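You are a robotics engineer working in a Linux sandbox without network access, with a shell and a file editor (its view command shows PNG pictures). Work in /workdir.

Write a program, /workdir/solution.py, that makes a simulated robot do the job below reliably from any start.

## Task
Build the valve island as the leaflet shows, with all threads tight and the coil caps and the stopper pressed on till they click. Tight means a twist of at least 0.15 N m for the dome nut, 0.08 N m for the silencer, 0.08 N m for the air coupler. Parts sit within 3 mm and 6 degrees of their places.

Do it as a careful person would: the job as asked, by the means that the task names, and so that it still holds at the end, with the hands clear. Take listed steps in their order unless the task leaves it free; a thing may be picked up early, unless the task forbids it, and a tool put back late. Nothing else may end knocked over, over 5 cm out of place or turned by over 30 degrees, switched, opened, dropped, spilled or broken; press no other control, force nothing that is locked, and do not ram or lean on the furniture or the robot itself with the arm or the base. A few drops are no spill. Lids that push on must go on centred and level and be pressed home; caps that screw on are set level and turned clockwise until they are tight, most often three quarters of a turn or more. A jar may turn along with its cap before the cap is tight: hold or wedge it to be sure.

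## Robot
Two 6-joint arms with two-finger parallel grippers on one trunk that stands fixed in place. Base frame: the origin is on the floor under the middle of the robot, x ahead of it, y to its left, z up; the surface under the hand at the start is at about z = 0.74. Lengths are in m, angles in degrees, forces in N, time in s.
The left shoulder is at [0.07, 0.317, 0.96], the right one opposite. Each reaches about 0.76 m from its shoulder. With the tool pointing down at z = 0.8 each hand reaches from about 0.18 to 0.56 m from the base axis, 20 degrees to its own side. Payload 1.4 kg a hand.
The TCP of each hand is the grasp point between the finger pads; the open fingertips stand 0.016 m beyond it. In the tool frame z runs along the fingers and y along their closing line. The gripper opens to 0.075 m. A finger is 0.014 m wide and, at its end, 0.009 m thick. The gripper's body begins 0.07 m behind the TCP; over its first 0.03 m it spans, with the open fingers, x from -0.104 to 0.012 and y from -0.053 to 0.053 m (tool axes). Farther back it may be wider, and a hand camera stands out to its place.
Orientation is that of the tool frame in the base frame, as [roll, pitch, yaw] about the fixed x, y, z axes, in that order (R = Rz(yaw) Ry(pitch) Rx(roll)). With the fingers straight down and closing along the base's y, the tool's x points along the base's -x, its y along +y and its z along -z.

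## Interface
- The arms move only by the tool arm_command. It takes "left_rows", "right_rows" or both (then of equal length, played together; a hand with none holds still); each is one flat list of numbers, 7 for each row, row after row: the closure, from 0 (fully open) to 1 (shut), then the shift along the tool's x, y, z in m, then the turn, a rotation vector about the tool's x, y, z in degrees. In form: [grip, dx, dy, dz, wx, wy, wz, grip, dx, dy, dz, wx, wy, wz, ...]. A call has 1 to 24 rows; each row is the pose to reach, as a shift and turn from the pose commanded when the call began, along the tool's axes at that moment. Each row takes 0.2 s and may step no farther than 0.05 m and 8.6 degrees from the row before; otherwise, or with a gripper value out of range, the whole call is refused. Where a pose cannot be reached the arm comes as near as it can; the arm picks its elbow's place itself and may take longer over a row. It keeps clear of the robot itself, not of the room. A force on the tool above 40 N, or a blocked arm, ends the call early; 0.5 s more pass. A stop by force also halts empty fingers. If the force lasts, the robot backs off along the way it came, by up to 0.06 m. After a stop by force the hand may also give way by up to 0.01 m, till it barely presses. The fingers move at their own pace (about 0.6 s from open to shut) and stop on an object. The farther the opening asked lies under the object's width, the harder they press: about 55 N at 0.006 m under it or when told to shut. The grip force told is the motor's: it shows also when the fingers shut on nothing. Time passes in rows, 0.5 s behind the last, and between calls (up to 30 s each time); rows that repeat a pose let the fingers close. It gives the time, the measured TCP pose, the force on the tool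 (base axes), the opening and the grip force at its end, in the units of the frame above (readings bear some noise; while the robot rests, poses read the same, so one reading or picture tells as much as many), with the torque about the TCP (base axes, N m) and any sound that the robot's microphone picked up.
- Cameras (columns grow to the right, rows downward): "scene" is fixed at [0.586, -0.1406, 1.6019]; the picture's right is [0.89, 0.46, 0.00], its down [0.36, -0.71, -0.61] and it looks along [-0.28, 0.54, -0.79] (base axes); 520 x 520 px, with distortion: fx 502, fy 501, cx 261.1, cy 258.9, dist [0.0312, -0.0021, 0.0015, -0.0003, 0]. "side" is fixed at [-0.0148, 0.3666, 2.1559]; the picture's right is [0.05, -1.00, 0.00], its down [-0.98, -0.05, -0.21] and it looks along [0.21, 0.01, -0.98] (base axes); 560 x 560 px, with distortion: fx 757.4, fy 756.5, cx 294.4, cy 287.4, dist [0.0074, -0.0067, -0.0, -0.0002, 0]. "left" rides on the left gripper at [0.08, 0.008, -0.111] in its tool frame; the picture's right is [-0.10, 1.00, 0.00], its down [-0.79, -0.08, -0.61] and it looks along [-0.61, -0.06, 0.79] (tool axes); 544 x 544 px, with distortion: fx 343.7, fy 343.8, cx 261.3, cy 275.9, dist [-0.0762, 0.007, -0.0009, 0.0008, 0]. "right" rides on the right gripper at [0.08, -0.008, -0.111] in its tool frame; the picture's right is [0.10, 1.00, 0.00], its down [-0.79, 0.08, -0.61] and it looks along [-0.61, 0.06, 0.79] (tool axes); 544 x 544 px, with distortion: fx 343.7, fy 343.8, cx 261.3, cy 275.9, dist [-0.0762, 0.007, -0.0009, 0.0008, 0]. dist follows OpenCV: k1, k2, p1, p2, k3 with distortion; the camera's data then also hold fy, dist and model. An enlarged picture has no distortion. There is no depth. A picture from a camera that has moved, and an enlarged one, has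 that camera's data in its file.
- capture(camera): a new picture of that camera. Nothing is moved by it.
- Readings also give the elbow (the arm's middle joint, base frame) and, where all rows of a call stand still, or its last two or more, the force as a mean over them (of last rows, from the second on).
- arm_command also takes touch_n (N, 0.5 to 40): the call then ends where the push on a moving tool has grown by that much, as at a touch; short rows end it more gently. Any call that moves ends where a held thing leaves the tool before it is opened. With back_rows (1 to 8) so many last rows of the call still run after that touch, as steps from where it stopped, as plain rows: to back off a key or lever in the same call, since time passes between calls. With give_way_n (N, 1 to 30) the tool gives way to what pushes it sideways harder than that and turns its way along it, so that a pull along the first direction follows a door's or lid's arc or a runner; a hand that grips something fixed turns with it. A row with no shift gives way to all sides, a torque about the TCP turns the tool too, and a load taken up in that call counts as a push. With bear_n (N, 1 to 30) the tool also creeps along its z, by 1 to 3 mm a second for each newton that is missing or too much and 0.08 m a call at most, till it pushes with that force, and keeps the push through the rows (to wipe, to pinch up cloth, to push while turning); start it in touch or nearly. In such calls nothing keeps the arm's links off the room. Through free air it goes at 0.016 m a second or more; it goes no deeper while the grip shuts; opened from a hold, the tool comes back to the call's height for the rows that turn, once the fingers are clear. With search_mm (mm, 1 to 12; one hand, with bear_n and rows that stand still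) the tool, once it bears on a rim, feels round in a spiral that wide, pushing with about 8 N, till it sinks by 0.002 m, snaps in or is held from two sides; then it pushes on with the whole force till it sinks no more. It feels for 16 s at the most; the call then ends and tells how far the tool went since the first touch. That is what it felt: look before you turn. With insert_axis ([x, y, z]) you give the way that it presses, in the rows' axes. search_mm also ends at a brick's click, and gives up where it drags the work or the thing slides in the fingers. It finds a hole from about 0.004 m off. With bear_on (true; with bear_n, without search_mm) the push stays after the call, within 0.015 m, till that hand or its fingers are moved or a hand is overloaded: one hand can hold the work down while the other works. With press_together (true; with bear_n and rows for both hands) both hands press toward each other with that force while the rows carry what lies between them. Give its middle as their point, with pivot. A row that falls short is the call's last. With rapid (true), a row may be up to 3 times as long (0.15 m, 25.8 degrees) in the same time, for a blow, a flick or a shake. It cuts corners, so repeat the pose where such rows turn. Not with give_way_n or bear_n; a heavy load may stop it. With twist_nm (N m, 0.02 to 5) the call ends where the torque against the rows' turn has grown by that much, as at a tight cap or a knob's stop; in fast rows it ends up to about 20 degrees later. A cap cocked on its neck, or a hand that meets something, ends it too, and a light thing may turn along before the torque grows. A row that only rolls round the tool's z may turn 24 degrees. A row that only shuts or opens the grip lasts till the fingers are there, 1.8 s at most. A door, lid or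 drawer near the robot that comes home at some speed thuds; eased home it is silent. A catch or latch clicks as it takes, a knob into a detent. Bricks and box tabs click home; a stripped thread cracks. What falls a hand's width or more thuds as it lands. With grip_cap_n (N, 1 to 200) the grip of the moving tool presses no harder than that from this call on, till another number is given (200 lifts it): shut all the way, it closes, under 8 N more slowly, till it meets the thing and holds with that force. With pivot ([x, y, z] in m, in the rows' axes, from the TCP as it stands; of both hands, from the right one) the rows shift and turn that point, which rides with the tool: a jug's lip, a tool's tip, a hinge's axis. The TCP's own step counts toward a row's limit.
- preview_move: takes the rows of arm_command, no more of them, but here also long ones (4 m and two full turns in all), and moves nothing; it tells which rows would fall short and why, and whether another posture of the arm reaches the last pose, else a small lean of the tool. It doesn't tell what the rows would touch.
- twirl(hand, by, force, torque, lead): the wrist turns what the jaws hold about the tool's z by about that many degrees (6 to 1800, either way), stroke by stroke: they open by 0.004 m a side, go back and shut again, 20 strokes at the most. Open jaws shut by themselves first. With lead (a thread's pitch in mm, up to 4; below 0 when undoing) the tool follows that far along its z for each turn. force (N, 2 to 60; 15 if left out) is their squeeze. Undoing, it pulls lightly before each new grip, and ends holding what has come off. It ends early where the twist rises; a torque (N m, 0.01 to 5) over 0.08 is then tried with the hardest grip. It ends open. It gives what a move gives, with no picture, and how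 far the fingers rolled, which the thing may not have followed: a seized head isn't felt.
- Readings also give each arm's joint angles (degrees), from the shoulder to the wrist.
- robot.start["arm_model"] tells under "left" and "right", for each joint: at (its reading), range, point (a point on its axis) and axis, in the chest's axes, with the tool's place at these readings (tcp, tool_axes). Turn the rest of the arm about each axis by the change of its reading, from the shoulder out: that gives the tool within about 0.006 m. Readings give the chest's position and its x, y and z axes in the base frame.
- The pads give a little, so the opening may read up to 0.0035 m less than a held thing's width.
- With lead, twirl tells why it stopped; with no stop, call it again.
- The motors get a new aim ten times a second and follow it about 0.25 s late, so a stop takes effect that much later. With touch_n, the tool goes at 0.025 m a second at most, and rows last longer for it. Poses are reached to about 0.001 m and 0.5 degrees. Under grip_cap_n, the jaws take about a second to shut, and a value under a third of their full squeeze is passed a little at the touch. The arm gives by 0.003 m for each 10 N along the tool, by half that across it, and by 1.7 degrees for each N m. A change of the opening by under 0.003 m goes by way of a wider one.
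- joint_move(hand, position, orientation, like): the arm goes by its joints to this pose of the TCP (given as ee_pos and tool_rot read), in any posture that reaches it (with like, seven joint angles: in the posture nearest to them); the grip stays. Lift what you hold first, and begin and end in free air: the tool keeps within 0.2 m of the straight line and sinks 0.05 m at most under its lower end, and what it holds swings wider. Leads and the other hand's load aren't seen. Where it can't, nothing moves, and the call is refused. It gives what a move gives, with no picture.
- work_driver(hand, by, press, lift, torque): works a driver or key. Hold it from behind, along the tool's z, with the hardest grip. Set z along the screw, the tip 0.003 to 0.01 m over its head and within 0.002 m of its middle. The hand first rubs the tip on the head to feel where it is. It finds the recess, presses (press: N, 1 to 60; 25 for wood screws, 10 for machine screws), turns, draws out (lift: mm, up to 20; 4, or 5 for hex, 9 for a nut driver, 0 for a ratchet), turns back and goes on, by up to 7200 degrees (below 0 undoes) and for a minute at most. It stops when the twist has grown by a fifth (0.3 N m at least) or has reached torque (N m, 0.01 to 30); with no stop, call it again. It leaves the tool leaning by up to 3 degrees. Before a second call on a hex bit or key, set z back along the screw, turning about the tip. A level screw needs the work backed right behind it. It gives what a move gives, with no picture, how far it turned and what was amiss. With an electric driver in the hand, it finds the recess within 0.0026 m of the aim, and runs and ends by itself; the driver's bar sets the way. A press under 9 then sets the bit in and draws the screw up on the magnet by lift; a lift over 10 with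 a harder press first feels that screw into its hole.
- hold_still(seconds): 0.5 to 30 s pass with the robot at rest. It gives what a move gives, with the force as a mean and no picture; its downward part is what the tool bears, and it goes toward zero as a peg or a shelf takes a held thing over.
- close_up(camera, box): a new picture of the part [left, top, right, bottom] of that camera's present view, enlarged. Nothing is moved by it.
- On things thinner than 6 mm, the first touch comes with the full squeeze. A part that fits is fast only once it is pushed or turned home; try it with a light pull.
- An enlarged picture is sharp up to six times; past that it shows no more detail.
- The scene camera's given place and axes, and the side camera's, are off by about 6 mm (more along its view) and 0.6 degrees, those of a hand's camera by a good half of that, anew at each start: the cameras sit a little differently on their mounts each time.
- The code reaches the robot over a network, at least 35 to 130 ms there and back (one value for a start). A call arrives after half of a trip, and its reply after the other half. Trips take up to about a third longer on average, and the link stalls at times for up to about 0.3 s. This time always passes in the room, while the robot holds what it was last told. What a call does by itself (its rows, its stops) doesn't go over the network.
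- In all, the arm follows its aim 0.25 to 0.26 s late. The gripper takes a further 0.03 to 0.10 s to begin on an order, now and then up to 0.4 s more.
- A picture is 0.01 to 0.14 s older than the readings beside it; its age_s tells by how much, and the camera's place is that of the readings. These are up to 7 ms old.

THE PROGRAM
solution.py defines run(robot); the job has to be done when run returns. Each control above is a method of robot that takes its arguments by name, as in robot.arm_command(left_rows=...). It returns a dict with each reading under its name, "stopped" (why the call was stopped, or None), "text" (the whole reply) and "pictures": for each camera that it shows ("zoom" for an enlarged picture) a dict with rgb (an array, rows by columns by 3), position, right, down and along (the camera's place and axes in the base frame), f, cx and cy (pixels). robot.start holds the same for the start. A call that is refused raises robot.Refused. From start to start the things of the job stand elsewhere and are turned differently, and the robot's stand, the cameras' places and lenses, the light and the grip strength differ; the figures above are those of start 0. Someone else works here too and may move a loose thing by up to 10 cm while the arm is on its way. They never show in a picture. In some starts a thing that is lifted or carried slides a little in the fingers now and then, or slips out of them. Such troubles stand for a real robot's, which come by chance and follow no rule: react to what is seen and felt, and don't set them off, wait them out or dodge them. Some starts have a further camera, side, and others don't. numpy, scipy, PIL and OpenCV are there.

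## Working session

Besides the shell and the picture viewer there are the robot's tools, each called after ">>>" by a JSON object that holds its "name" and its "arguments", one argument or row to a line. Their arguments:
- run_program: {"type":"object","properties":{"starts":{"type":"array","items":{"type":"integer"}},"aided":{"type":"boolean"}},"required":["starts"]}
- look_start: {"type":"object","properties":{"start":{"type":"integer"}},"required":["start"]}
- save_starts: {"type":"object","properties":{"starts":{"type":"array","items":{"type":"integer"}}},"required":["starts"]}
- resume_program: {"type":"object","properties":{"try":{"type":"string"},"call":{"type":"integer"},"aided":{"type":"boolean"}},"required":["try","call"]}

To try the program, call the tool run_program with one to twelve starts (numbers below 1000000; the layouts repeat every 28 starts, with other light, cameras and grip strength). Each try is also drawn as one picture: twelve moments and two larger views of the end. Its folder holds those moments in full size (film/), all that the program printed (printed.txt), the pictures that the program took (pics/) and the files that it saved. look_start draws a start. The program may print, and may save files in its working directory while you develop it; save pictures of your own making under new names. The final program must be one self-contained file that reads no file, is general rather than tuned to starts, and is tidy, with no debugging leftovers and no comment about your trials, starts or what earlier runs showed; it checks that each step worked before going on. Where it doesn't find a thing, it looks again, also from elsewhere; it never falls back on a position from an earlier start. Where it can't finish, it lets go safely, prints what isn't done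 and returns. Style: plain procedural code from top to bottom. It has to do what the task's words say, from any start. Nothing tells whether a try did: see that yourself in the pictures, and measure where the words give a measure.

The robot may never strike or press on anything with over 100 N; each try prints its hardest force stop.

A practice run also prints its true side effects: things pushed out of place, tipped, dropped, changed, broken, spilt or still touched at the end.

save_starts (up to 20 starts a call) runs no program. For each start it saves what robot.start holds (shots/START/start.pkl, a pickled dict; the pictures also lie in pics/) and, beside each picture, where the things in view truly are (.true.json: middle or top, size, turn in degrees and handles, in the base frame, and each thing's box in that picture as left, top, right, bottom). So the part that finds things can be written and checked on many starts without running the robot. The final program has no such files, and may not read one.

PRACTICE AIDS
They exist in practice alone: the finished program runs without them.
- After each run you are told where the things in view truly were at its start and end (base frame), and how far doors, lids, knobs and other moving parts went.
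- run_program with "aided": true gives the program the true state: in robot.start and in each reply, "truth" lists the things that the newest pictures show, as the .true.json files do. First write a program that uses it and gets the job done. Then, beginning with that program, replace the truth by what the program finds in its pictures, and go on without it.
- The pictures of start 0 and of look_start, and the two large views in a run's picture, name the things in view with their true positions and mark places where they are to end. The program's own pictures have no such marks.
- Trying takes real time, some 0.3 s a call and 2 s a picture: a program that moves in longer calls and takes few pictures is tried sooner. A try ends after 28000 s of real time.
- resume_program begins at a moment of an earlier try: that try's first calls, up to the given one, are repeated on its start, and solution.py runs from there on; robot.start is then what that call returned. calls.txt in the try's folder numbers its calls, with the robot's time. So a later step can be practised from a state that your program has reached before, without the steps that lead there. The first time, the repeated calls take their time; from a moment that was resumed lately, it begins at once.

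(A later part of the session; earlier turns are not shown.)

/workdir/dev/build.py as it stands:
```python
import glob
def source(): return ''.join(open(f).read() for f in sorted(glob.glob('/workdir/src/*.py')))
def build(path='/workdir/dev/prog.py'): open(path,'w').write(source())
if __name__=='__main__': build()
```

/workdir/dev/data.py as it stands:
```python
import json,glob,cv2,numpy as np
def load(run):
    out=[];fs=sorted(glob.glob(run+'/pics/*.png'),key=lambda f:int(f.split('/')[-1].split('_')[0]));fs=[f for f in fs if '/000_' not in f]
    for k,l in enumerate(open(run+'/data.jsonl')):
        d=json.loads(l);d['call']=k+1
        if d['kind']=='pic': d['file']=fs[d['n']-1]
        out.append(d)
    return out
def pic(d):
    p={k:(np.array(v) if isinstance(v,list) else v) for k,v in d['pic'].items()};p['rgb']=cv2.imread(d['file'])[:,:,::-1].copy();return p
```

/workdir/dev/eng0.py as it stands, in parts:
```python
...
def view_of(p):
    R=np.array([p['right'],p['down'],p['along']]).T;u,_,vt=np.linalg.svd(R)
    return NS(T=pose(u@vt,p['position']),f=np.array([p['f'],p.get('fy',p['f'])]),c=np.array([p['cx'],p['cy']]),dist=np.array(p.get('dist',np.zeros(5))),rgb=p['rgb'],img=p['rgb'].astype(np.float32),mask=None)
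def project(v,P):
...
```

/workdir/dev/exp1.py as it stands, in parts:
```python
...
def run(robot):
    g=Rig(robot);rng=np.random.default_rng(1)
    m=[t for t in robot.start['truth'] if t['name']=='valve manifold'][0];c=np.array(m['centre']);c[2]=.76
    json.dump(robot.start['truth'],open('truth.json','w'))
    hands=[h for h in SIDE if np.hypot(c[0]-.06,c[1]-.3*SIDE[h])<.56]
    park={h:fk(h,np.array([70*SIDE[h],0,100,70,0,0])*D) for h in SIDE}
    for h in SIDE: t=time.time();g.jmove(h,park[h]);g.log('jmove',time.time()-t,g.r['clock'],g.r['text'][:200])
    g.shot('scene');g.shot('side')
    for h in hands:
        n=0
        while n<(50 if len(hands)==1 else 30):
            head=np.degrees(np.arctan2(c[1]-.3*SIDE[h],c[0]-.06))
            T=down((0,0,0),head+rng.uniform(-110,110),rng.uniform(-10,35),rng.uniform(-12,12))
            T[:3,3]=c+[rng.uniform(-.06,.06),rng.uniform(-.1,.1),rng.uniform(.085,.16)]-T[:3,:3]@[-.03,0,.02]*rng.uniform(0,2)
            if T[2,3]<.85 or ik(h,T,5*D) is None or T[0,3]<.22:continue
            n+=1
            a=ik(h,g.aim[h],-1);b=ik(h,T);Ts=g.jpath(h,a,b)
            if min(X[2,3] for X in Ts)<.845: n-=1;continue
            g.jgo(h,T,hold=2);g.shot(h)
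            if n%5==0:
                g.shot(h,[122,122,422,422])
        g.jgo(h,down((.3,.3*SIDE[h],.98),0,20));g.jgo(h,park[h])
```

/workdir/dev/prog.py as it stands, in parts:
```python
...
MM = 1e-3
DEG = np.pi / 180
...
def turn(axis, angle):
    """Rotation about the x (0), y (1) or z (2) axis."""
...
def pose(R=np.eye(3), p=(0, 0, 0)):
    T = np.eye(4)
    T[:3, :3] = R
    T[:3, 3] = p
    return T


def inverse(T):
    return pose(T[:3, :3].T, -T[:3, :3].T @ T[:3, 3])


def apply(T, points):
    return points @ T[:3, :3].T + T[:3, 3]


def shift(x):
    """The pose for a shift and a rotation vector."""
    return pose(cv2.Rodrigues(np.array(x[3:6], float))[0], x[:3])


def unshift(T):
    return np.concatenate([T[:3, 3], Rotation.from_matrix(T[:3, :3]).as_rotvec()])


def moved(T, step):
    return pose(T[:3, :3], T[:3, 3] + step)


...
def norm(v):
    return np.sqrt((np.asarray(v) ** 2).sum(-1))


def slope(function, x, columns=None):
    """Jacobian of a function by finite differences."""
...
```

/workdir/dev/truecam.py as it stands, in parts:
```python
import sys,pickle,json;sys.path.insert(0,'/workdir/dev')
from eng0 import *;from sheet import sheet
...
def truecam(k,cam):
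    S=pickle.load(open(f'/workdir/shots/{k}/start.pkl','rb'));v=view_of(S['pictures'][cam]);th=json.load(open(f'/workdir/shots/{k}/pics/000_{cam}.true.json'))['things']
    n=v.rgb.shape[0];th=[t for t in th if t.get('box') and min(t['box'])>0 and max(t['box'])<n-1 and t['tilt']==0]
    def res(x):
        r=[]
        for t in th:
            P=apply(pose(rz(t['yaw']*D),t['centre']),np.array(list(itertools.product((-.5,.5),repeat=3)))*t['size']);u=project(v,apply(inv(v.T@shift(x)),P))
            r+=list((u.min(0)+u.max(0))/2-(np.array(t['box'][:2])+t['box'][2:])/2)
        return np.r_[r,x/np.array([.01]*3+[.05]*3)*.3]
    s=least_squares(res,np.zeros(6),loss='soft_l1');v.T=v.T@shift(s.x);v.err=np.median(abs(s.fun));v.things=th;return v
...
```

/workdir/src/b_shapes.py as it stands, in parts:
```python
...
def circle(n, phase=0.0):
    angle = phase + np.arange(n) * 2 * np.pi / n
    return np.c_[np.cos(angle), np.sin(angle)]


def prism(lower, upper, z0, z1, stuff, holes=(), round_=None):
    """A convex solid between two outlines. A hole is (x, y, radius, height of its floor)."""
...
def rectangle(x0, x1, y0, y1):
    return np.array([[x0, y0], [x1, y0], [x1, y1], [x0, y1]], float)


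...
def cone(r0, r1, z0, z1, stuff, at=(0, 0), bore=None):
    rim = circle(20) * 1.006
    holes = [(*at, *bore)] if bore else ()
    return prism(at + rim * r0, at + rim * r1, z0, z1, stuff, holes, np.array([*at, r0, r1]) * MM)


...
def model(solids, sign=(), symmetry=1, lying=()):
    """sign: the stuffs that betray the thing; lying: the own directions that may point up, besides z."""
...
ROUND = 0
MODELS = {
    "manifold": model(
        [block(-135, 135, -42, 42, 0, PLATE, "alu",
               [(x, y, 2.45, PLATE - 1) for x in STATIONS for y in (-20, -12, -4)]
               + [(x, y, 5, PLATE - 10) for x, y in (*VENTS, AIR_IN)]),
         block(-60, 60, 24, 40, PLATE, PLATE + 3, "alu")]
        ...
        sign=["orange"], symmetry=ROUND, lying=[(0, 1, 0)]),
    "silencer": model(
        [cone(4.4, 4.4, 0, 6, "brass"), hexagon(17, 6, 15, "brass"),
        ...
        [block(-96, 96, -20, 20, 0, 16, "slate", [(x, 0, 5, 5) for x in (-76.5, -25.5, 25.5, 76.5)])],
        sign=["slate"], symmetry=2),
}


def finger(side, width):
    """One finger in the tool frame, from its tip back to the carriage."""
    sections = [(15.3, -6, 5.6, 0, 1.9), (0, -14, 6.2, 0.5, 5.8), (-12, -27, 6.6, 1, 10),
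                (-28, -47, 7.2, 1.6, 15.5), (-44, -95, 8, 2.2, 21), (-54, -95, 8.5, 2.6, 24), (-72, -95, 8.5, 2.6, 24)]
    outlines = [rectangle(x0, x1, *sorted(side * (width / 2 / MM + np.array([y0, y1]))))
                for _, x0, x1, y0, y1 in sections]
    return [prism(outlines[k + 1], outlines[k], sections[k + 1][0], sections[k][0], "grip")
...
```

View /workdir/pics/s.png

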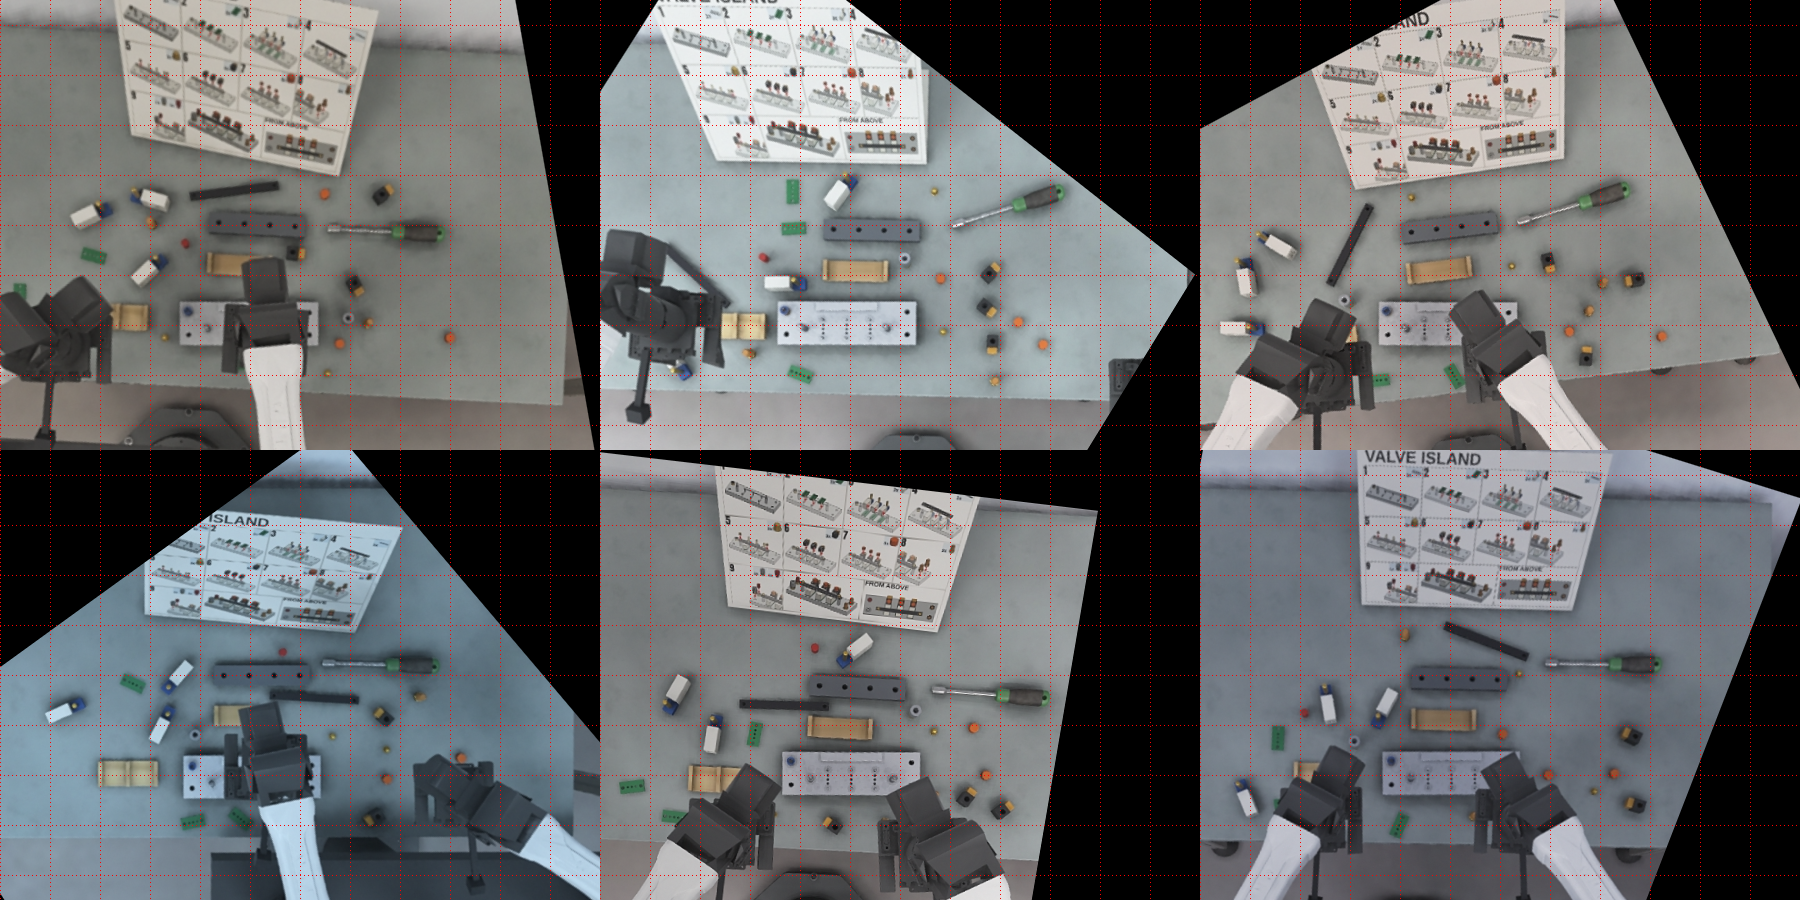

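```bash
cd /workdir; python3 - <<'E'
p='src/b_shapes.py';s=open(p).read()
s=s.replace('''        sign=["slate"], symmetry=2),
}
''','''        sign=["slate"], symmetry=2),
    "driver": model(
        [cone(6.5, 6.5, 0, 22, "steel"), cone(3.8, 3.8, 22, 126, "steel"), cone(11, 14, 126, 150, "green"),
         cone(13.5, 17, 150, 205, "black"), cone(16, 11, 205, 229, "green")],
        sign=["green"], symmetry=ROUND, lying=[(0, 1, 0.052)]),
    "leaflet": model(
        [prism(rectangle(-211, 211, 0, 220), rectangle(-211, 211, 150, 152), 0, 260, "white")],
        sign=["white"]),
}
''')
open(p,'w').write(s)
E
cat > src/d_vision.py <<'E'


# ---------------------------------------------------------------- pictures

STUFFS = {name: k for k, name in enumerate(COLOURS)}
SHADE_BINS = np.array([[-2.8, 1.2, 32], [-2.0, 3.6, 56], [-3.0, 3.6, 56]])
CHROMA_KNEE = 0.12


def colour_table():
    """For each stuff and each binned colour: how well it fits, from 0 to 1 for the stuff that fits best."""
    axes = [low + (np.arange(n) + 0.5) * (high - low) / n for low, high, n in SHADE_BINS]
    colours = np.stack(np.meshgrid(*axes, indexing="ij"), -1).reshape(-1, 3)
    density = np.zeros((len(COLOURS), len(colours)), np.float32)
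    for k, clusters in enumerate(COLOURS.values()):
        for weight, *numbers in clusters:
            root = np.zeros((3, 3))
            root[np.tril_indices(3)] = numbers[3:]
            offset = (colours - numbers[:3]) @ np.linalg.inv(root).T
            density[k] += weight / np.diag(root).prod() * (1 + (offset ** 2).sum(1) / 8) ** -5.5
    return density / np.maximum(density.max(0), 1e-3)


FITS = colour_table()
LOG_FITS = np.log(FITS + 0.03)


def shades(rgb, table_colour):
    """Brightness and two hues of each pixel, as measured against the table's colour."""
    u = np.log((np.asarray(rgb, np.float32) / np.float32(table_colour)) + 0.06) - np.float32(np.log(1.06))
    return np.stack([u.mean(-1), np.arcsinh((u[..., 0] - u[..., 1]) / CHROMA_KNEE),
                     np.arcsinh((u[..., 1] - u[..., 2]) / CHROMA_KNEE)], -1)


def colour_codes(rgb, table_colour):
    low, high, n = SHADE_BINS.T.astype(np.float32)
    k = np.clip((shades(rgb, table_colour) - low) / (high - low) * n, 0, n - 1).astype(np.int32)
    return (k[..., 0] * int(n[1]) + k[..., 1]) * int(n[2]) + k[..., 2]


def view_of(picture):
    """A picture with its camera: pose in the base frame, lens, and a mask of the pixels to pass over."""
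    u, _, vt = np.linalg.svd(np.array([picture["right"], picture["down"], picture["along"]]).T)
    rgb = np.ascontiguousarray(picture["rgb"], np.uint8)
    return Record(pose=pose(u @ vt, picture["position"]), rgb=rgb, hidden=np.zeros(rgb.shape[:2], np.uint8),
                  f=np.array([picture["f"], picture.get("fy", picture["f"])]), c=np.array([picture["cx"], picture["cy"]]),
                  dist=np.array(picture.get("dist", np.zeros(5)), float), table=None)


def project(view, points):
    """Pixels of points given in the camera's frame."""
    z = np.maximum(points[..., 2], 1e-2)
    x, y = points[..., 0] / z, points[..., 1] / z
    if view.dist.any():
        k1, k2, p1, p2, k3 = view.dist
        r = np.minimum(x * x + y * y, 2.0)
        gain = 1 + r * (k1 + r * (k2 + r * k3))
        x, y = x * gain + p1 * 2 * x * y + p2 * (r + 2 * x * x), y * gain + p1 * (r + 2 * y * y) + p2 * 2 * x * y
    return np.clip(np.stack([x, y], -1) * view.f + view.c, -2e4, 2e4)


def pixels_of(view, points):
    return project(view, apply(inverse(view.pose), points))


def rays_of(view, pixels):
    """Unit rays through pixels, in the camera's frame."""
    plain = ((np.asarray(pixels, float).reshape(-1, 2) - view.c) / view.f).reshape(-1, 1, 2)
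    rays = np.c_[cv2.undistortPoints(plain, np.eye(3), view.dist).reshape(-1, 2), np.ones(len(plain))]
    return rays / norm(rays)[:, None]


def on_level(view, pixels, height):
    """Where the rays through pixels meet a level plane."""
    rays = rays_of(view, pixels) @ view.pose[:3, :3].T
    return view.pose[:3, 3] + rays * ((height - view.pose[2, 3]) / np.minimum(rays[:, 2:], -1e-3))


def in_sight(view, pixels, border=0):
    rows, columns = view.hidden.shape
    inside = (pixels >= border).all(-1) & (pixels < [columns - 1 - border, rows - 1 - border]).all(-1)
    x, y = np.clip(pixels[..., 0], 0, columns - 1), np.clip(pixels[..., 1], 0, rows - 1)
    return inside & (view.hidden[y.astype(int), x.astype(int)] == 0)


def sample(image, pixels):
    pixels = pixels.astype(np.float32)
    return cv2.remap(image, pixels[..., 0], pixels[..., 1], cv2.INTER_LINEAR, borderMode=cv2.BORDER_REPLICATE)


def cut_out(view, low, high, scale):
    """The part of a view between two pixels, at another scale; what lies outside of it is masked."""
    size = tuple(int(n) for n in np.maximum(np.ceil((high - low) * scale), 2))
    warp = np.c_[np.eye(2) * scale, -low * scale]
    first = np.clip(low - 8, 0, np.array(view.hidden.shape[::-1]) - 2).astype(int)
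    last = np.maximum(high + 8, first + 2).astype(int)
    rgb = view.rgb[first[1]:last[1], first[0]:last[0]]
    if scale < 0.8:
        rgb = cv2.GaussianBlur(rgb, (0, 0), 0.4 / scale)
    rgb = cv2.warpAffine(rgb, np.c_[np.eye(2) * scale, (first - low) * scale], size, borderMode=cv2.BORDER_REPLICATE)
    hidden = cv2.warpAffine(view.hidden, warp, size, flags=cv2.INTER_NEAREST, borderValue=1)
    return Record(pose=view.pose, rgb=rgb, hidden=hidden, f=view.f * scale, c=(view.c - low) * scale,
                  dist=view.dist, table=view.table)


def paint(canvas, view, shape, T, value=None):
    """Draws a model at the pose T, each pixel holding the number of its stuff."""
    T = inverse(view.pose) @ T
    points = apply(T, shape.points)
    if points[:, 2].max() < 0.02:
        return canvas
    pixels = np.round(project(view, points) * 16).astype(np.int32)
    eye = -T[:3, 3] @ T[:3, :3]
    in_front = shape.parting[..., :3] @ eye > shape.parting[..., 3]
    for i in np.argsort(-in_front.sum(1)):
        solid = shape.solids[i]
        outline = cv2.convexHull(pixels[shape.ends[i]:shape.ends[i + 1]])
        cv2.fillConvexPoly(canvas, outline, value or STUFFS[solid.stuff], cv2.LINE_8, 4)
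        for k, (owner, _, on_top) in enumerate(shape.rims if len(solid.holes) and not value else (), len(shape.solids)):
            if owner == i and (eye[2] > solid.z1 if on_top else eye[2] < solid.z0):
                cv2.fillConvexPoly(canvas, pixels[shape.ends[k]:shape.ends[k + 1]], STUFFS["hole"], cv2.LINE_8, 4)
    return canvas


def paint_things(view, things):
    canvas = np.zeros(view.hidden.shape, np.uint8)
    low = lambda thing: apply(thing.pose, MODELS[thing.kind].corners)[:, 2].min()
    for thing in sorted(things, key=lambda t: 20 * low(t) - norm(t.pose[:3, 3] - view.pose[:3, 3])):
        shape = MODELS[thing.kind]
        middle = apply(inverse(view.pose) @ thing.pose, shape.middle)
        reach = 2.5 * shape.radius * view.f[0] / max(middle[2], 0.01)
        pixel = project(view, middle)
        if (pixel > -reach).all() and (pixel < np.array(canvas.shape[::-1]) + reach).all():
            paint(canvas, view, shape, thing.pose)
    return canvas


# ---------------------------------------------------------------- matching a model by its colours

def evidence_near(view, shape, middle, reach, others):
    """A patch round a place, with each pixel's vote for each stuff as against what is known to be there."""
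    at = apply(inverse(view.pose), middle)
    per_metre = view.f[0] * norm(at) / max(at[2], 0.02) ** 2
    scale = min(1.5, np.clip(shape.radius / (1.3 * MM), 17, 60) / (shape.radius * per_metre))
    half = (1.15 * shape.radius + reach) * per_metre + 5 / scale
    centre, size = project(view, at), np.array(view.hidden.shape[::-1])
    slack = reach * per_metre + 5 / scale
    patch = cut_out(view, np.clip(centre - half, -slack, size), np.clip(centre + half, 0, size + slack), scale)
    codes = colour_codes(patch.rgb, patch.table)
    known = paint_things(patch, others)
    plain = np.maximum(LOG_FITS[STUFFS["table"], codes], LOG_FITS[STUFFS["floor"], codes] - 1)
    votes = LOG_FITS[:, codes] - np.where(known > 0, np.maximum(LOG_FITS[known, codes], plain), plain) - 0.6
    votes = np.where(known > 0, np.maximum(votes, -1.0), votes)
    votes[:, patch.hidden > 0] = -0.1
    patch.votes, patch.codes, patch.known, patch.per_metre = votes.astype(np.float32), codes, known, per_metre * scale
    return patch


def slide(patch, shape, T, reach):
    """The best place for a pose within some pixels of where it is; gives the votes won and the pose."""
    rows, columns = patch.hidden.shape
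    canvas = paint(np.zeros((rows, columns), np.uint8), patch, shape, T)
    canvas[:reach] = canvas[-reach:] = canvas[:, :reach] = canvas[:, -reach:] = 0
    inside = np.flatnonzero(canvas)
    if not len(inside):
        return -1e9, T
    stride = 1 + reach // 7
    dx, dy = (grid.ravel() for grid in np.meshgrid(*[np.arange(-(reach // stride), reach // stride + 1) * stride] * 2))
    cells = canvas.ravel()[inside].astype(np.int32) * (rows * columns) + inside
    thin = 1 + len(cells) * len(dx) // 150000 * 2
    scores = patch.votes.ravel()[cells[::thin] + (dy * columns + dx)[:, None]].sum(1) * thin
    k = scores.argmax()
    if dx[k] or dy[k]:
        middle = apply(T, shape.middle)
        T = moved(T, on_level(patch, pixels_of(patch, middle) + [dx[k], dy[k]], middle[2])[0] - middle)
    return float(scores[k]), T


def match(patch, shape, starts, reach, spread, rounds):
    """Slides each start over the patch, then varies the best in height, tilt and turn by about spread."""
    score, T = max((slide(patch, shape, T, max(int(reach * patch.per_metre), 2)) for T in starts), key=lambda r: r[0])
    score, T = slide(patch, shape, T, 2)
    random = np.random.default_rng(0)
    spread, total = np.asarray(spread, float), np.zeros(4)
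    toll = 0.01 * abs(score)
    for k in range(rounds):
        step = random.normal(size=4) * (random.random(4) < 0.6) * 0.7 * 0.15 ** (k / rounds)
        middle = apply(T, shape.middle)
        rise, *angles = step * spread
        ray = middle - patch.pose[:3, 3]
        trial = pose(p=middle + ray * rise / min(ray[2], -0.3 * norm(ray))) @ shift([0, 0, 0, *angles]) @ moved(T, -middle)
        won, trial = slide(patch, shape, trial, 2)
        if won - toll * ((total + step) ** 2).sum() > score - toll * (total ** 2).sum():
            score, T, total = won, trial, total + step
    return score, T


def judge(patch, shape, T):
    """How much of a model is in plain view, how well its colours fit, and how far they spill past its outline."""
    canvas = paint(np.zeros(patch.hidden.shape, np.uint8), patch, shape, T)
    whole = cv2.contourArea(cv2.convexHull(pixels_of(patch, apply(T, shape.corners)).astype(np.float32)))
    fits = FITS[canvas, patch.codes]
    covered = (patch.known > 0) & (FITS[patch.known, patch.codes] >= fits)
    open_ = (canvas > 0) & (patch.hidden == 0) & ~covered
    if open_.sum() < 12:
        return Record(seen=0.0, fit=0.0, spill=1.0, worth=0.0)
    kernel = np.ones((3, 3), np.uint8)
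    ring = (cv2.dilate(canvas, kernel, iterations=4) > 0) & (cv2.dilate(canvas, kernel, iterations=1) == 0)
    spill = (patch.votes[STUFFS[shape.sign[0]]][ring] > 1.5).mean() if ring.any() else 0.0
    votes = patch.votes[(canvas[canvas > 0],) + np.nonzero(canvas)].sum()
    return Record(seen=open_.sum() / max(whole, (canvas > 0).sum()), fit=np.sqrt(fits[open_]).mean(), spill=spill,
                  worth=votes / (patch.per_metre * MM) ** 2)


# ---------------------------------------------------------------- fitting a model to edges

def cast(bodies, rays):
    """Depth, and (body, solid, face) of what each ray hits. A body is (pose in the camera's frame, solids)."""
    depth, label = np.full(len(rays), np.inf), np.full((len(rays), 3), -1)
    for i, (T, solids) in enumerate(bodies):
        eye, directions = -T[:3, 3] @ T[:3, :3], rays @ T[:3, :3]
        for j, solid in enumerate(solids):
            to_middle = solid.middle - eye
            clear = to_middle @ to_middle - solid.radius ** 2
            k = np.flatnonzero(directions @ to_middle > np.sqrt(clear)) if clear > 0 else np.arange(len(rays))
            if not len(k):
                continue
            facing = directions[k] @ solid.normals.T
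            t = (solid.offsets - solid.normals @ eye) / np.where(facing == 0, 1e-12, facing)
            entries = np.where(facing < 0, t, -np.inf)
            face, near = entries.argmax(1), entries.max(1)
            hit = (near < np.where(facing >= 0, t, np.inf).min(1)) & (near > 0) & (near < depth[k])
            if solid.round is not None:
                face = np.minimum(face, 2)
            for x, y, r, floor in solid.holes:
                top = norm(eye[:2] + directions[k, :2] * t[:, :1] - [x, y]) < r
                bottom = (norm(eye[:2] + directions[k, :2] * t[:, 1:2] - [x, y]) < r) & (floor <= solid.z0)
                face = np.where((top & (face == 0)) | (bottom & (face == 1)), 99, face)
                hit &= ~(top & bottom)
            k = k[hit]
            depth[k] = near[hit]
            label[k] = np.c_[np.full(len(k), i), np.full(len(k), j), face[hit]]
    return depth, label


def outline(solid, eye, step):
    """Points, with their tangents, on all lines of a solid that may show as edges."""
    lines, circles = [], []
    if solid.round is None:
        for k in range(len(solid.a)):
            lines += [(solid.a[k - 1], solid.a[k]), (solid.b[k - 1], solid.b[k]), (solid.a[k], solid.b[k])]
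    else:
        x, y, r0, r1 = solid.round
        circles += [(x, y, r0, solid.z0), (x, y, r1, solid.z1)]
        at_eye = r0 + (r1 - r0) * (eye[2] - solid.z0) / (solid.z1 - solid.z0)
        half = np.arccos(np.clip(at_eye / (np.hypot(eye[0] - x, eye[1] - y) + 1e-9), -0.999, 0.999))
        for angle in np.arctan2(eye[1] - y, eye[0] - x) + np.array([-half, half]):
            c, s = np.cos(angle), np.sin(angle)
            lines.append((np.array([x + r0 * c, y + r0 * s, solid.z0]), np.array([x + r1 * c, y + r1 * s, solid.z1])))
    for x, y, r, floor in solid.holes:
        circles += [(x, y, r, z) for z in (solid.z1, solid.z0)[:1 + (floor <= solid.z0)]]
    points, tangents = [], []
    for a, b in lines:
        n = max(int(norm(b - a) / step), 1)
        points.append(a + (b - a) * ((np.arange(n) + 0.5) / n)[:, None])
        tangents.append(np.tile((b - a) / norm(b - a), (n, 1)))
    for x, y, r, z in circles:
        rim = circle(max(int(2 * np.pi * r / step), 10))
        points.append(np.c_[(x, y) + r * rim, np.full(len(rim), z)])
        tangents.append(np.c_[-rim[:, 1], rim[:, 0], np.zeros(len(rim))])
    return np.vstack(points), np.vstack(tangents)


def visible_edges(view, T, solids, others, count=None):
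    """The edge points of a model that the camera should see, each with the stuff on its two sides."""
    eye = inverse(T)[:3, 3]
    parts = [outline(s, eye, 4 * norm(eye - s.middle) / view.f[0]) for s in solids[:count]]
    owner = np.concatenate([np.full(len(p), j) for j, (p, _) in enumerate(parts)])
    points, tangents = np.vstack([p for p, _ in parts]), np.vstack([t for _, t in parts])
    seen = apply(T, points)
    pixels = project(view, seen)
    keep = (seen[:, 2] > 0.02) & in_sight(view, pixels, 3)
    if keep.sum() < 8:
        return None
    points, tangents, owner, seen, pixels = (a[keep] for a in (points, tangents, owner, seen, pixels))
    along = project(view, apply(T, points + 1e-4 * tangents)) - pixels
    across = np.c_[-along[:, 1], along[:, 0]] / (norm(along)[:, None] + 1e-12)
    aside = across * np.maximum(1.2, 2.5e-4 * view.f[0] / seen[:, 2])[:, None]
    depth, label = cast([(T, solids), *others], rays_of(view, np.vstack([pixels - aside, pixels + aside])))
    depth, label = depth.reshape(2, -1), label.reshape(2, -1, 3)
    own = (label[..., 0] == 0) & (label[..., 1] == owner)
    nearest = norm(seen) - 2 * MM
    bulge = np.array([0 if s.round is None else s.round[2] / 2 for s in solids])[owner]
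    keep = (label[0] != label[1]).any(1) & own.any(0) & (own | (depth > nearest)).all(0) & (depth > nearest - bulge).all(0)
    if keep.sum() < 8:
        return None
    flip = ~own[0] | (own[1] & (label[0, :, 2] > label[1, :, 2]))
    across[flip] *= -1
    outer = np.where(flip[:, None], label[0], label[1])
    stuffs = np.array([STUFFS[s.stuff] for s in solids] + [0])
    hole = (outer[:, 0] == 0) & (outer[:, 2] == 99)
    same = (outer[:, 0] == 0) & (stuffs[np.where(outer[:, 0] == 0, outer[:, 1], -1)] == stuffs[owner])
    return Record(points=points[keep], pixels=pixels[keep], across=across[keep], stuff=stuffs[owner][keep],
                  hole=hole[keep], same=same[keep])


def find_steps(view, edges, reach):
    """Looks across each edge for steps in colour, and rates them by their strength and by the stuff inside."""
    offsets = np.arange(-reach - 3, reach + 3.01, 0.5)
    line = edges.pixels[:, None] + offsets[None, :, None] * edges.across[:, None]
    along = np.c_[edges.across[:, 1], -edges.across[:, 0]][:, None]
    image = view.rgb.astype(np.float32)
    colours = sum(sample(image, line + k * along) for k in (-1, 0, 1)) / 3
    change = colours[:, 8:-4] - colours[:, 4:-8]
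    strength = norm(change) / (colours[:, 6:-6].mean(2) * 0.25 + 0.2 * np.mean(view.table))
    strength *= ~edges.hole[:, None] | (change.sum(2) < 0)
    before, here, after = strength[:, :-2], strength[:, 1:-1], strength[:, 2:]
    fine = np.clip(0.5 * (before - after) / np.minimum(before - 2 * here + after, -1e-6), -0.5, 0.5)
    fits = np.sqrt(FITS[edges.stuff[:, None], colour_codes(colours, view.table)])
    inside, outside = fits[:, 2:-12], fits[:, 12:-2]
    likely = (0.2 + 0.8 * inside) * np.where(edges.same[:, None], 1, 1 - 0.6 * outside)
    edges.at = offsets[7:-7] + fine / 2
    edges.score = ((here > before) & (here >= after)) * here ** 2 / (here ** 2 + 0.09) * np.sqrt(np.minimum(here, 2) / 2) * likely
    return edges


def fit_edges(view, T, solids, others, prior, start, blur, count=None):
    """Moves a model (pose T in the camera's frame) onto the picture's edges, held by a prior about start.

    Gives the pose, the information and pull of the edges there, and the share of edges that were found.
    """
    for blurs in ([blur] * 3 + [blur * 0.7] * 3, np.geomspace(max(blur * 0.6, 1), 1, 6), [1, 0.8, 0.8, 0.8]):
        edges = visible_edges(view, T, solids, others, count)
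        if edges is None:
            return None
        find_steps(view, edges, int(2.5 * blurs[0]) + 1)
        misfit = lambda x: ((project(view, apply(T @ shift(x), edges.points)) - edges.pixels) * edges.across).sum(1)
        x, home = np.zeros(6), unshift(inverse(T) @ start)
        J = slope(misfit, x)
        for sigma in blurs:
            gaps = edges.at - misfit(x)[:, None]
            votes = edges.score * np.exp(-0.5 * (gaps / sigma) ** 2)
            total = votes.sum(1)
            gap, found = (votes * gaps).sum(1) / (total + 1e-9), total / (total + 0.1)
            weight = found * np.where(edges.hole, 2, 1) / sigma ** 2 / 4
            H, pull = J.T @ (J * weight[:, None]), J.T @ (weight * gap)
            step = np.linalg.solve(H + prior, pull + prior @ (home - x))
            x += step
        T = T @ shift(x)
    return Record(pose=T, H=H, pull=pull - H @ step, quality=found.mean(), support=found.sum(), edges=edges)
E
cat > dev/colour0.py <<'E'
# first colour samples: start pictures with truth, plus hand-picked boxes from close-ups
import sys,pickle,json;sys.path.insert(0,'/workdir/dev')
names='table floor hole alu steel white blue brass green black amber orange copper red wood slate grip'.split()
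open('/workdir/src/c_colours.py','w').write('\nCOLOURS = '+repr({n:[[1,0,0,0,1,0,1,0,0,1]] for n in names})+'\n')
import build;build.build()
from prog import *
from truecam import truecam
from data import load,pic
KIND={'valve manifold':'manifold','valve gasket':'gasket','air valve':'valve','solenoid coil':'coil','clamp bar':'bar','coil cap':'cap','dome nut':'nut','silencer':'silencer'}
def thing(t):
    k=KIND[t['name']];m=MODELS[k];R=turn(2,t['yaw']*DEG);p=np.array(t['centre'])-R@m.middle;p[2]=t['foot_top_z'][0];return Record(kind=k,pose=pose(R,p))
S={n:[] for n in names};rng=np.random.default_rng(0)
for k in range(28):
  for cam in('scene','side','left','right'):
    v0=truecam(k,cam)
    if len(v0.things)<5 or v0.err>.6:continue
    v=view_of(pickle.load(open(f'/workdir/shots/{k}/start.pkl','rb'))['pictures'][cam]);v.pose=v0.T
    th=[thing(t) for t in v0.things];can=paint_things(v,th)
    m=json.load(open(f'/workdir/shots/{k}/pics/000_scene.true.json'))['things'][0]
    if m['name']!='valve manifold':continue
    M=thing(m).pose@pose(turn(2,np.pi*(k==4)))
    px=pixels_of(v,apply(M,np.c_[rng.uniform(-.4,.4,3000),rng.uniform(-.09,.27,3000),np.zeros(3000)]));px=px[in_sight(v,px)].astype(int);px=px[can[px[:,1],px[:,0]]==0]
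    c=v.rgb[px[:,1],px[:,0]];c=c[c.mean(1)>.6*np.percentile(c.mean(1),70)];tab=np.median(c,0);sh=shades(v.rgb,tab)
    s=sh[px[:,1],px[:,0]];S['table'].append(s[(abs(s[:,1:])<.35).all(1)&(s[:,0]>-.7)&(s[:,0]<.25)][:500])
    if cam=='scene':
        px=pixels_of(v,apply(M,np.c_[rng.uniform(-.4,.4,300),rng.uniform(-.3,-.2,300),np.zeros(300)]));px=px[in_sight(v,px)].astype(int);s=sh[px[:,1],px[:,0]];S['floor'].append(s[(s[:,0]>-.4)&(s[:,1]>.7)])
    for n in names[2:]:
        e=cv2.erode((can==STUFFS[n]).astype(np.uint8),np.ones((3,3)))>0;s=sh[e]
        if n not in('black','hole'):s=s[(s[:,0]>-.7)|(abs(s[:,1:]).max(1)>1.3)]
        S[n].append(s[rng.permutation(len(s))[:300]])
S={n:np.vstack(s) if s else np.zeros((0,3)) for n,s in S.items()}
L=[d for d in load('/workdir/runs/006_start16') if d['kind']=='pic' and d['box']]
tab=None
for name,boxes in dict(stopper=[('table',20,250,100,330),('red',130,205,225,325)],coupler=[('steel',125,125,255,230),('steel',130,270,250,290),('brass',140,40,240,85),('hole',165,245,210,275)],silencer=[('copper',165,140,250,270),('brass',145,70,240,115)],
      holder=[('slate',230,150,300,175),('slate',300,105,345,135),('slate',75,235,130,250),('wood',110,130,170,145),('wood',175,85,225,110),('wood',252,20,275,60),('wood',150,110,200,125)],bar=[('slate',140,20,190,90),('slate',130,185,190,200)],post=[('steel',180,60,230,200),('steel',195,220,220,280),('hole',100,160,118,168)],
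      coil=[('amber',220,70,270,180),('black',70,110,180,200),('hole',145,228,175,245)],cap=[('orange',130,30,260,190)],valve=[('brass',120,150,140,260),('blue',80,95,180,135),('white',200,120,300,230)]).items():
    z=[d for d in L if d['name']==name];im=cv2.resize(pic(z[min(2,len(z)-1)])['rgb'],(380,380),interpolation=cv2.INTER_AREA)
    for n,x0,y0,x1,y1 in boxes:
        c=im[y0:y1,x0:x1].reshape(-1,3)
        if tab is None:tab=np.median(c,0);print(tab)
        s=shades(c[rng.integers(len(c),size=400)],tab)+rng.normal(size=(400,3))*[.12,.1,.1];S[n]=np.vstack([S[n],s]);print(n,np.median(s,0).round(2))
S['grip']=S['black'][:3000]+[.25,0,0]
pickle.dump(S,open('/workdir/dev/col0.pkl','wb'))
for n,s in S.items():print(n,len(s),np.percentile(s,[10,50,90],axis=0).T.round(2).tolist())
E
cat > dev/gmm.py <<'E'
import numpy as np
def fitmix(X,k,floor=(.08,.08,.08)):
    rng=np.random.default_rng(0);X=X[rng.permutation(len(X))[:8000]];o=np.argsort(X[:,0]);mu=np.array([X[c].mean(0) for c in np.array_split(o,k)]);C=np.array([np.cov(X.T)]*k);w=np.ones(k)/k
    for it in range(60):
        d=np.array([np.einsum('ni,ij,nj->n',X-m,np.linalg.inv(c),X-m) for m,c in zip(mu,C)]);p=w[:,None]/np.sqrt(np.linalg.det(C))[:,None]*(1+d/8)**-5.5
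        r=p/(p.sum(0)+2e-2);u=r*11/(8+d);w=r.sum(1)/r.sum();mu=(u@X)/u.sum(1)[:,None]
        C=np.array([((X-m).T*a)@(X-m)/b.sum()+np.diag(floor)**2 for m,a,b in zip(mu,u,r)])
    return [[a,*m,*np.linalg.cholesky(c)[np.tril_indices(3)]] for a,m,c in zip(w,mu,C)]
def write(S,K={},W={}):
    out='''

# Colour clusters of each stuff, against the table: weight, brightness and two hues, and the root of their covariance.
COLOURS = {
'''
    for n,X in S.items():
        rows=fitmix(X,K.get(n,2));t=[]
        for r in rows:r[0]*=W.get(n,1);t.append('('+', '.join(('%.2f'%x).replace('-0.00','0.00') for x in r)+')')
        out+='    "%s": ['%n+(',\n'+' '*(len(n)+9)).join(t)+'],\n'
    open('/workdir/src/c_colours.py','w').write(out+'}\n')
E
OMP_NUM_THREADS=1 python3 dev/colour0.py
```

```text
[168. 171. 170.]
table [-0.    0.01 -0.01]
red [-0.86  2.64  0.23]
steel [-0.32  0.03 -0.12]
steel [ 0.02  0.12 -0.35]
brass [-0.51  1.23  2.4 ]
hole [-1.02  0.08 -0.36]
copper [-0.6   1.76  1.97]
brass [-0.7   1.3   2.41]
slate [-0.29 -0.06 -0.42]
slate [-0.42 -0.07 -0.41]
slate [-0.31 -0.07 -0.41]
wood [-0.07  1.15  1.53]
wood [-0.01  1.01  1.53]
wood [-0.04  0.94  1.45]
wood [-0.04  1.08  1.55]
slate [-0.27 -0.05 -0.42]
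slate [-0.26 -0.07 -0.06]
steel [-0.39  0.05 -0.36]
steel [ 0.02  0.15 -0.23]
hole [-0.95  0.14 -0.31]
amber [-0.65  1.64  2.3 ]
black [-1.35  0.12 -0.15]
hole [-1.75  0.18 -0.12]
orange [-0.55  2.31  2.17]
brass [-0.61  1.3   2.49]
blue [-0.8  -1.63 -2.07]
white [0.02 0.22 0.14]
table 42400 [[-0.34, -0.01, 0.11], [-0.14, -0.05, 0.08], [-0.2, -0.06, 0.02]]
floor 59 [[-0.31, -0.12, -0.03], [0.7, 0.71, 0.75], [-0.16, 0.01, 0.09]]
hole 7655 [[-1.76, -1.16, -0.38], [-1.53, 0.12, 0.39], [-0.58, -0.24, 1.18]]
alu 18600 [[-0.29, 0.21, 0.4], [0.05, 0.16, 0.25], [-0.48, -0.35, -0.13]]
steel 10661 [[-0.61, -0.32, 0.2], [-0.03, 0.13, 0.25], [-0.56, -0.39, -0.19]]
white 22551 [[-0.26, 0.27, 0.47], [0.1, 0.24, 0.37], [-0.14, 0.1, 0.24]]
blue 13234 [[-0.95, -0.63, -0.27], [-1.67, -1.3, -0.19], [-2.11, -1.89, -0.52]]
brass 15581 [[-0.76, -0.5, -0.08], [0.17, 1.13, 1.4], [-0.28, 2.04, 2.47]]
green 17554 [[-0.73, -0.46, -0.26], [-2.36, -2.17, -1.27], [0.88, 1.64, 1.79]]
black 23679 [[-1.27, -0.9, -0.66], [-0.09, 0.14, 0.36], [-0.56, -0.25, 0.01]]
amber 14104 [[-0.69, -0.26, -0.04], [1.28, 1.57, 1.68], [1.65, 2.18, 2.39]]
orange 16329 [[-0.83, -0.32, -0.18], [1.93, 2.31, 2.44], [1.36, 2.03, 2.31]]
copper 503 [[-0.79, -0.56, -0.2], [1.58, 1.75, 1.89], [1.81, 1.97, 2.14]]
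red 400 [[-1.07, -0.86, -0.43], [2.35, 2.64, 2.84], [0.0, 0.23, 0.42]]
wood 1600 [[-0.22, -0.04, 0.14], [0.58, 1.05, 1.24], [0.74, 1.52, 1.68]]
slate 2000 [[-0.61, -0.3, -0.11], [-0.2, -0.06, 0.08], [-0.54, -0.39, -0.05]]
grip 3000 [[-1.01, -0.64, -0.35], [-0.04, 0.18, 0.42], [-0.55, -0.27, -0.01]]
```

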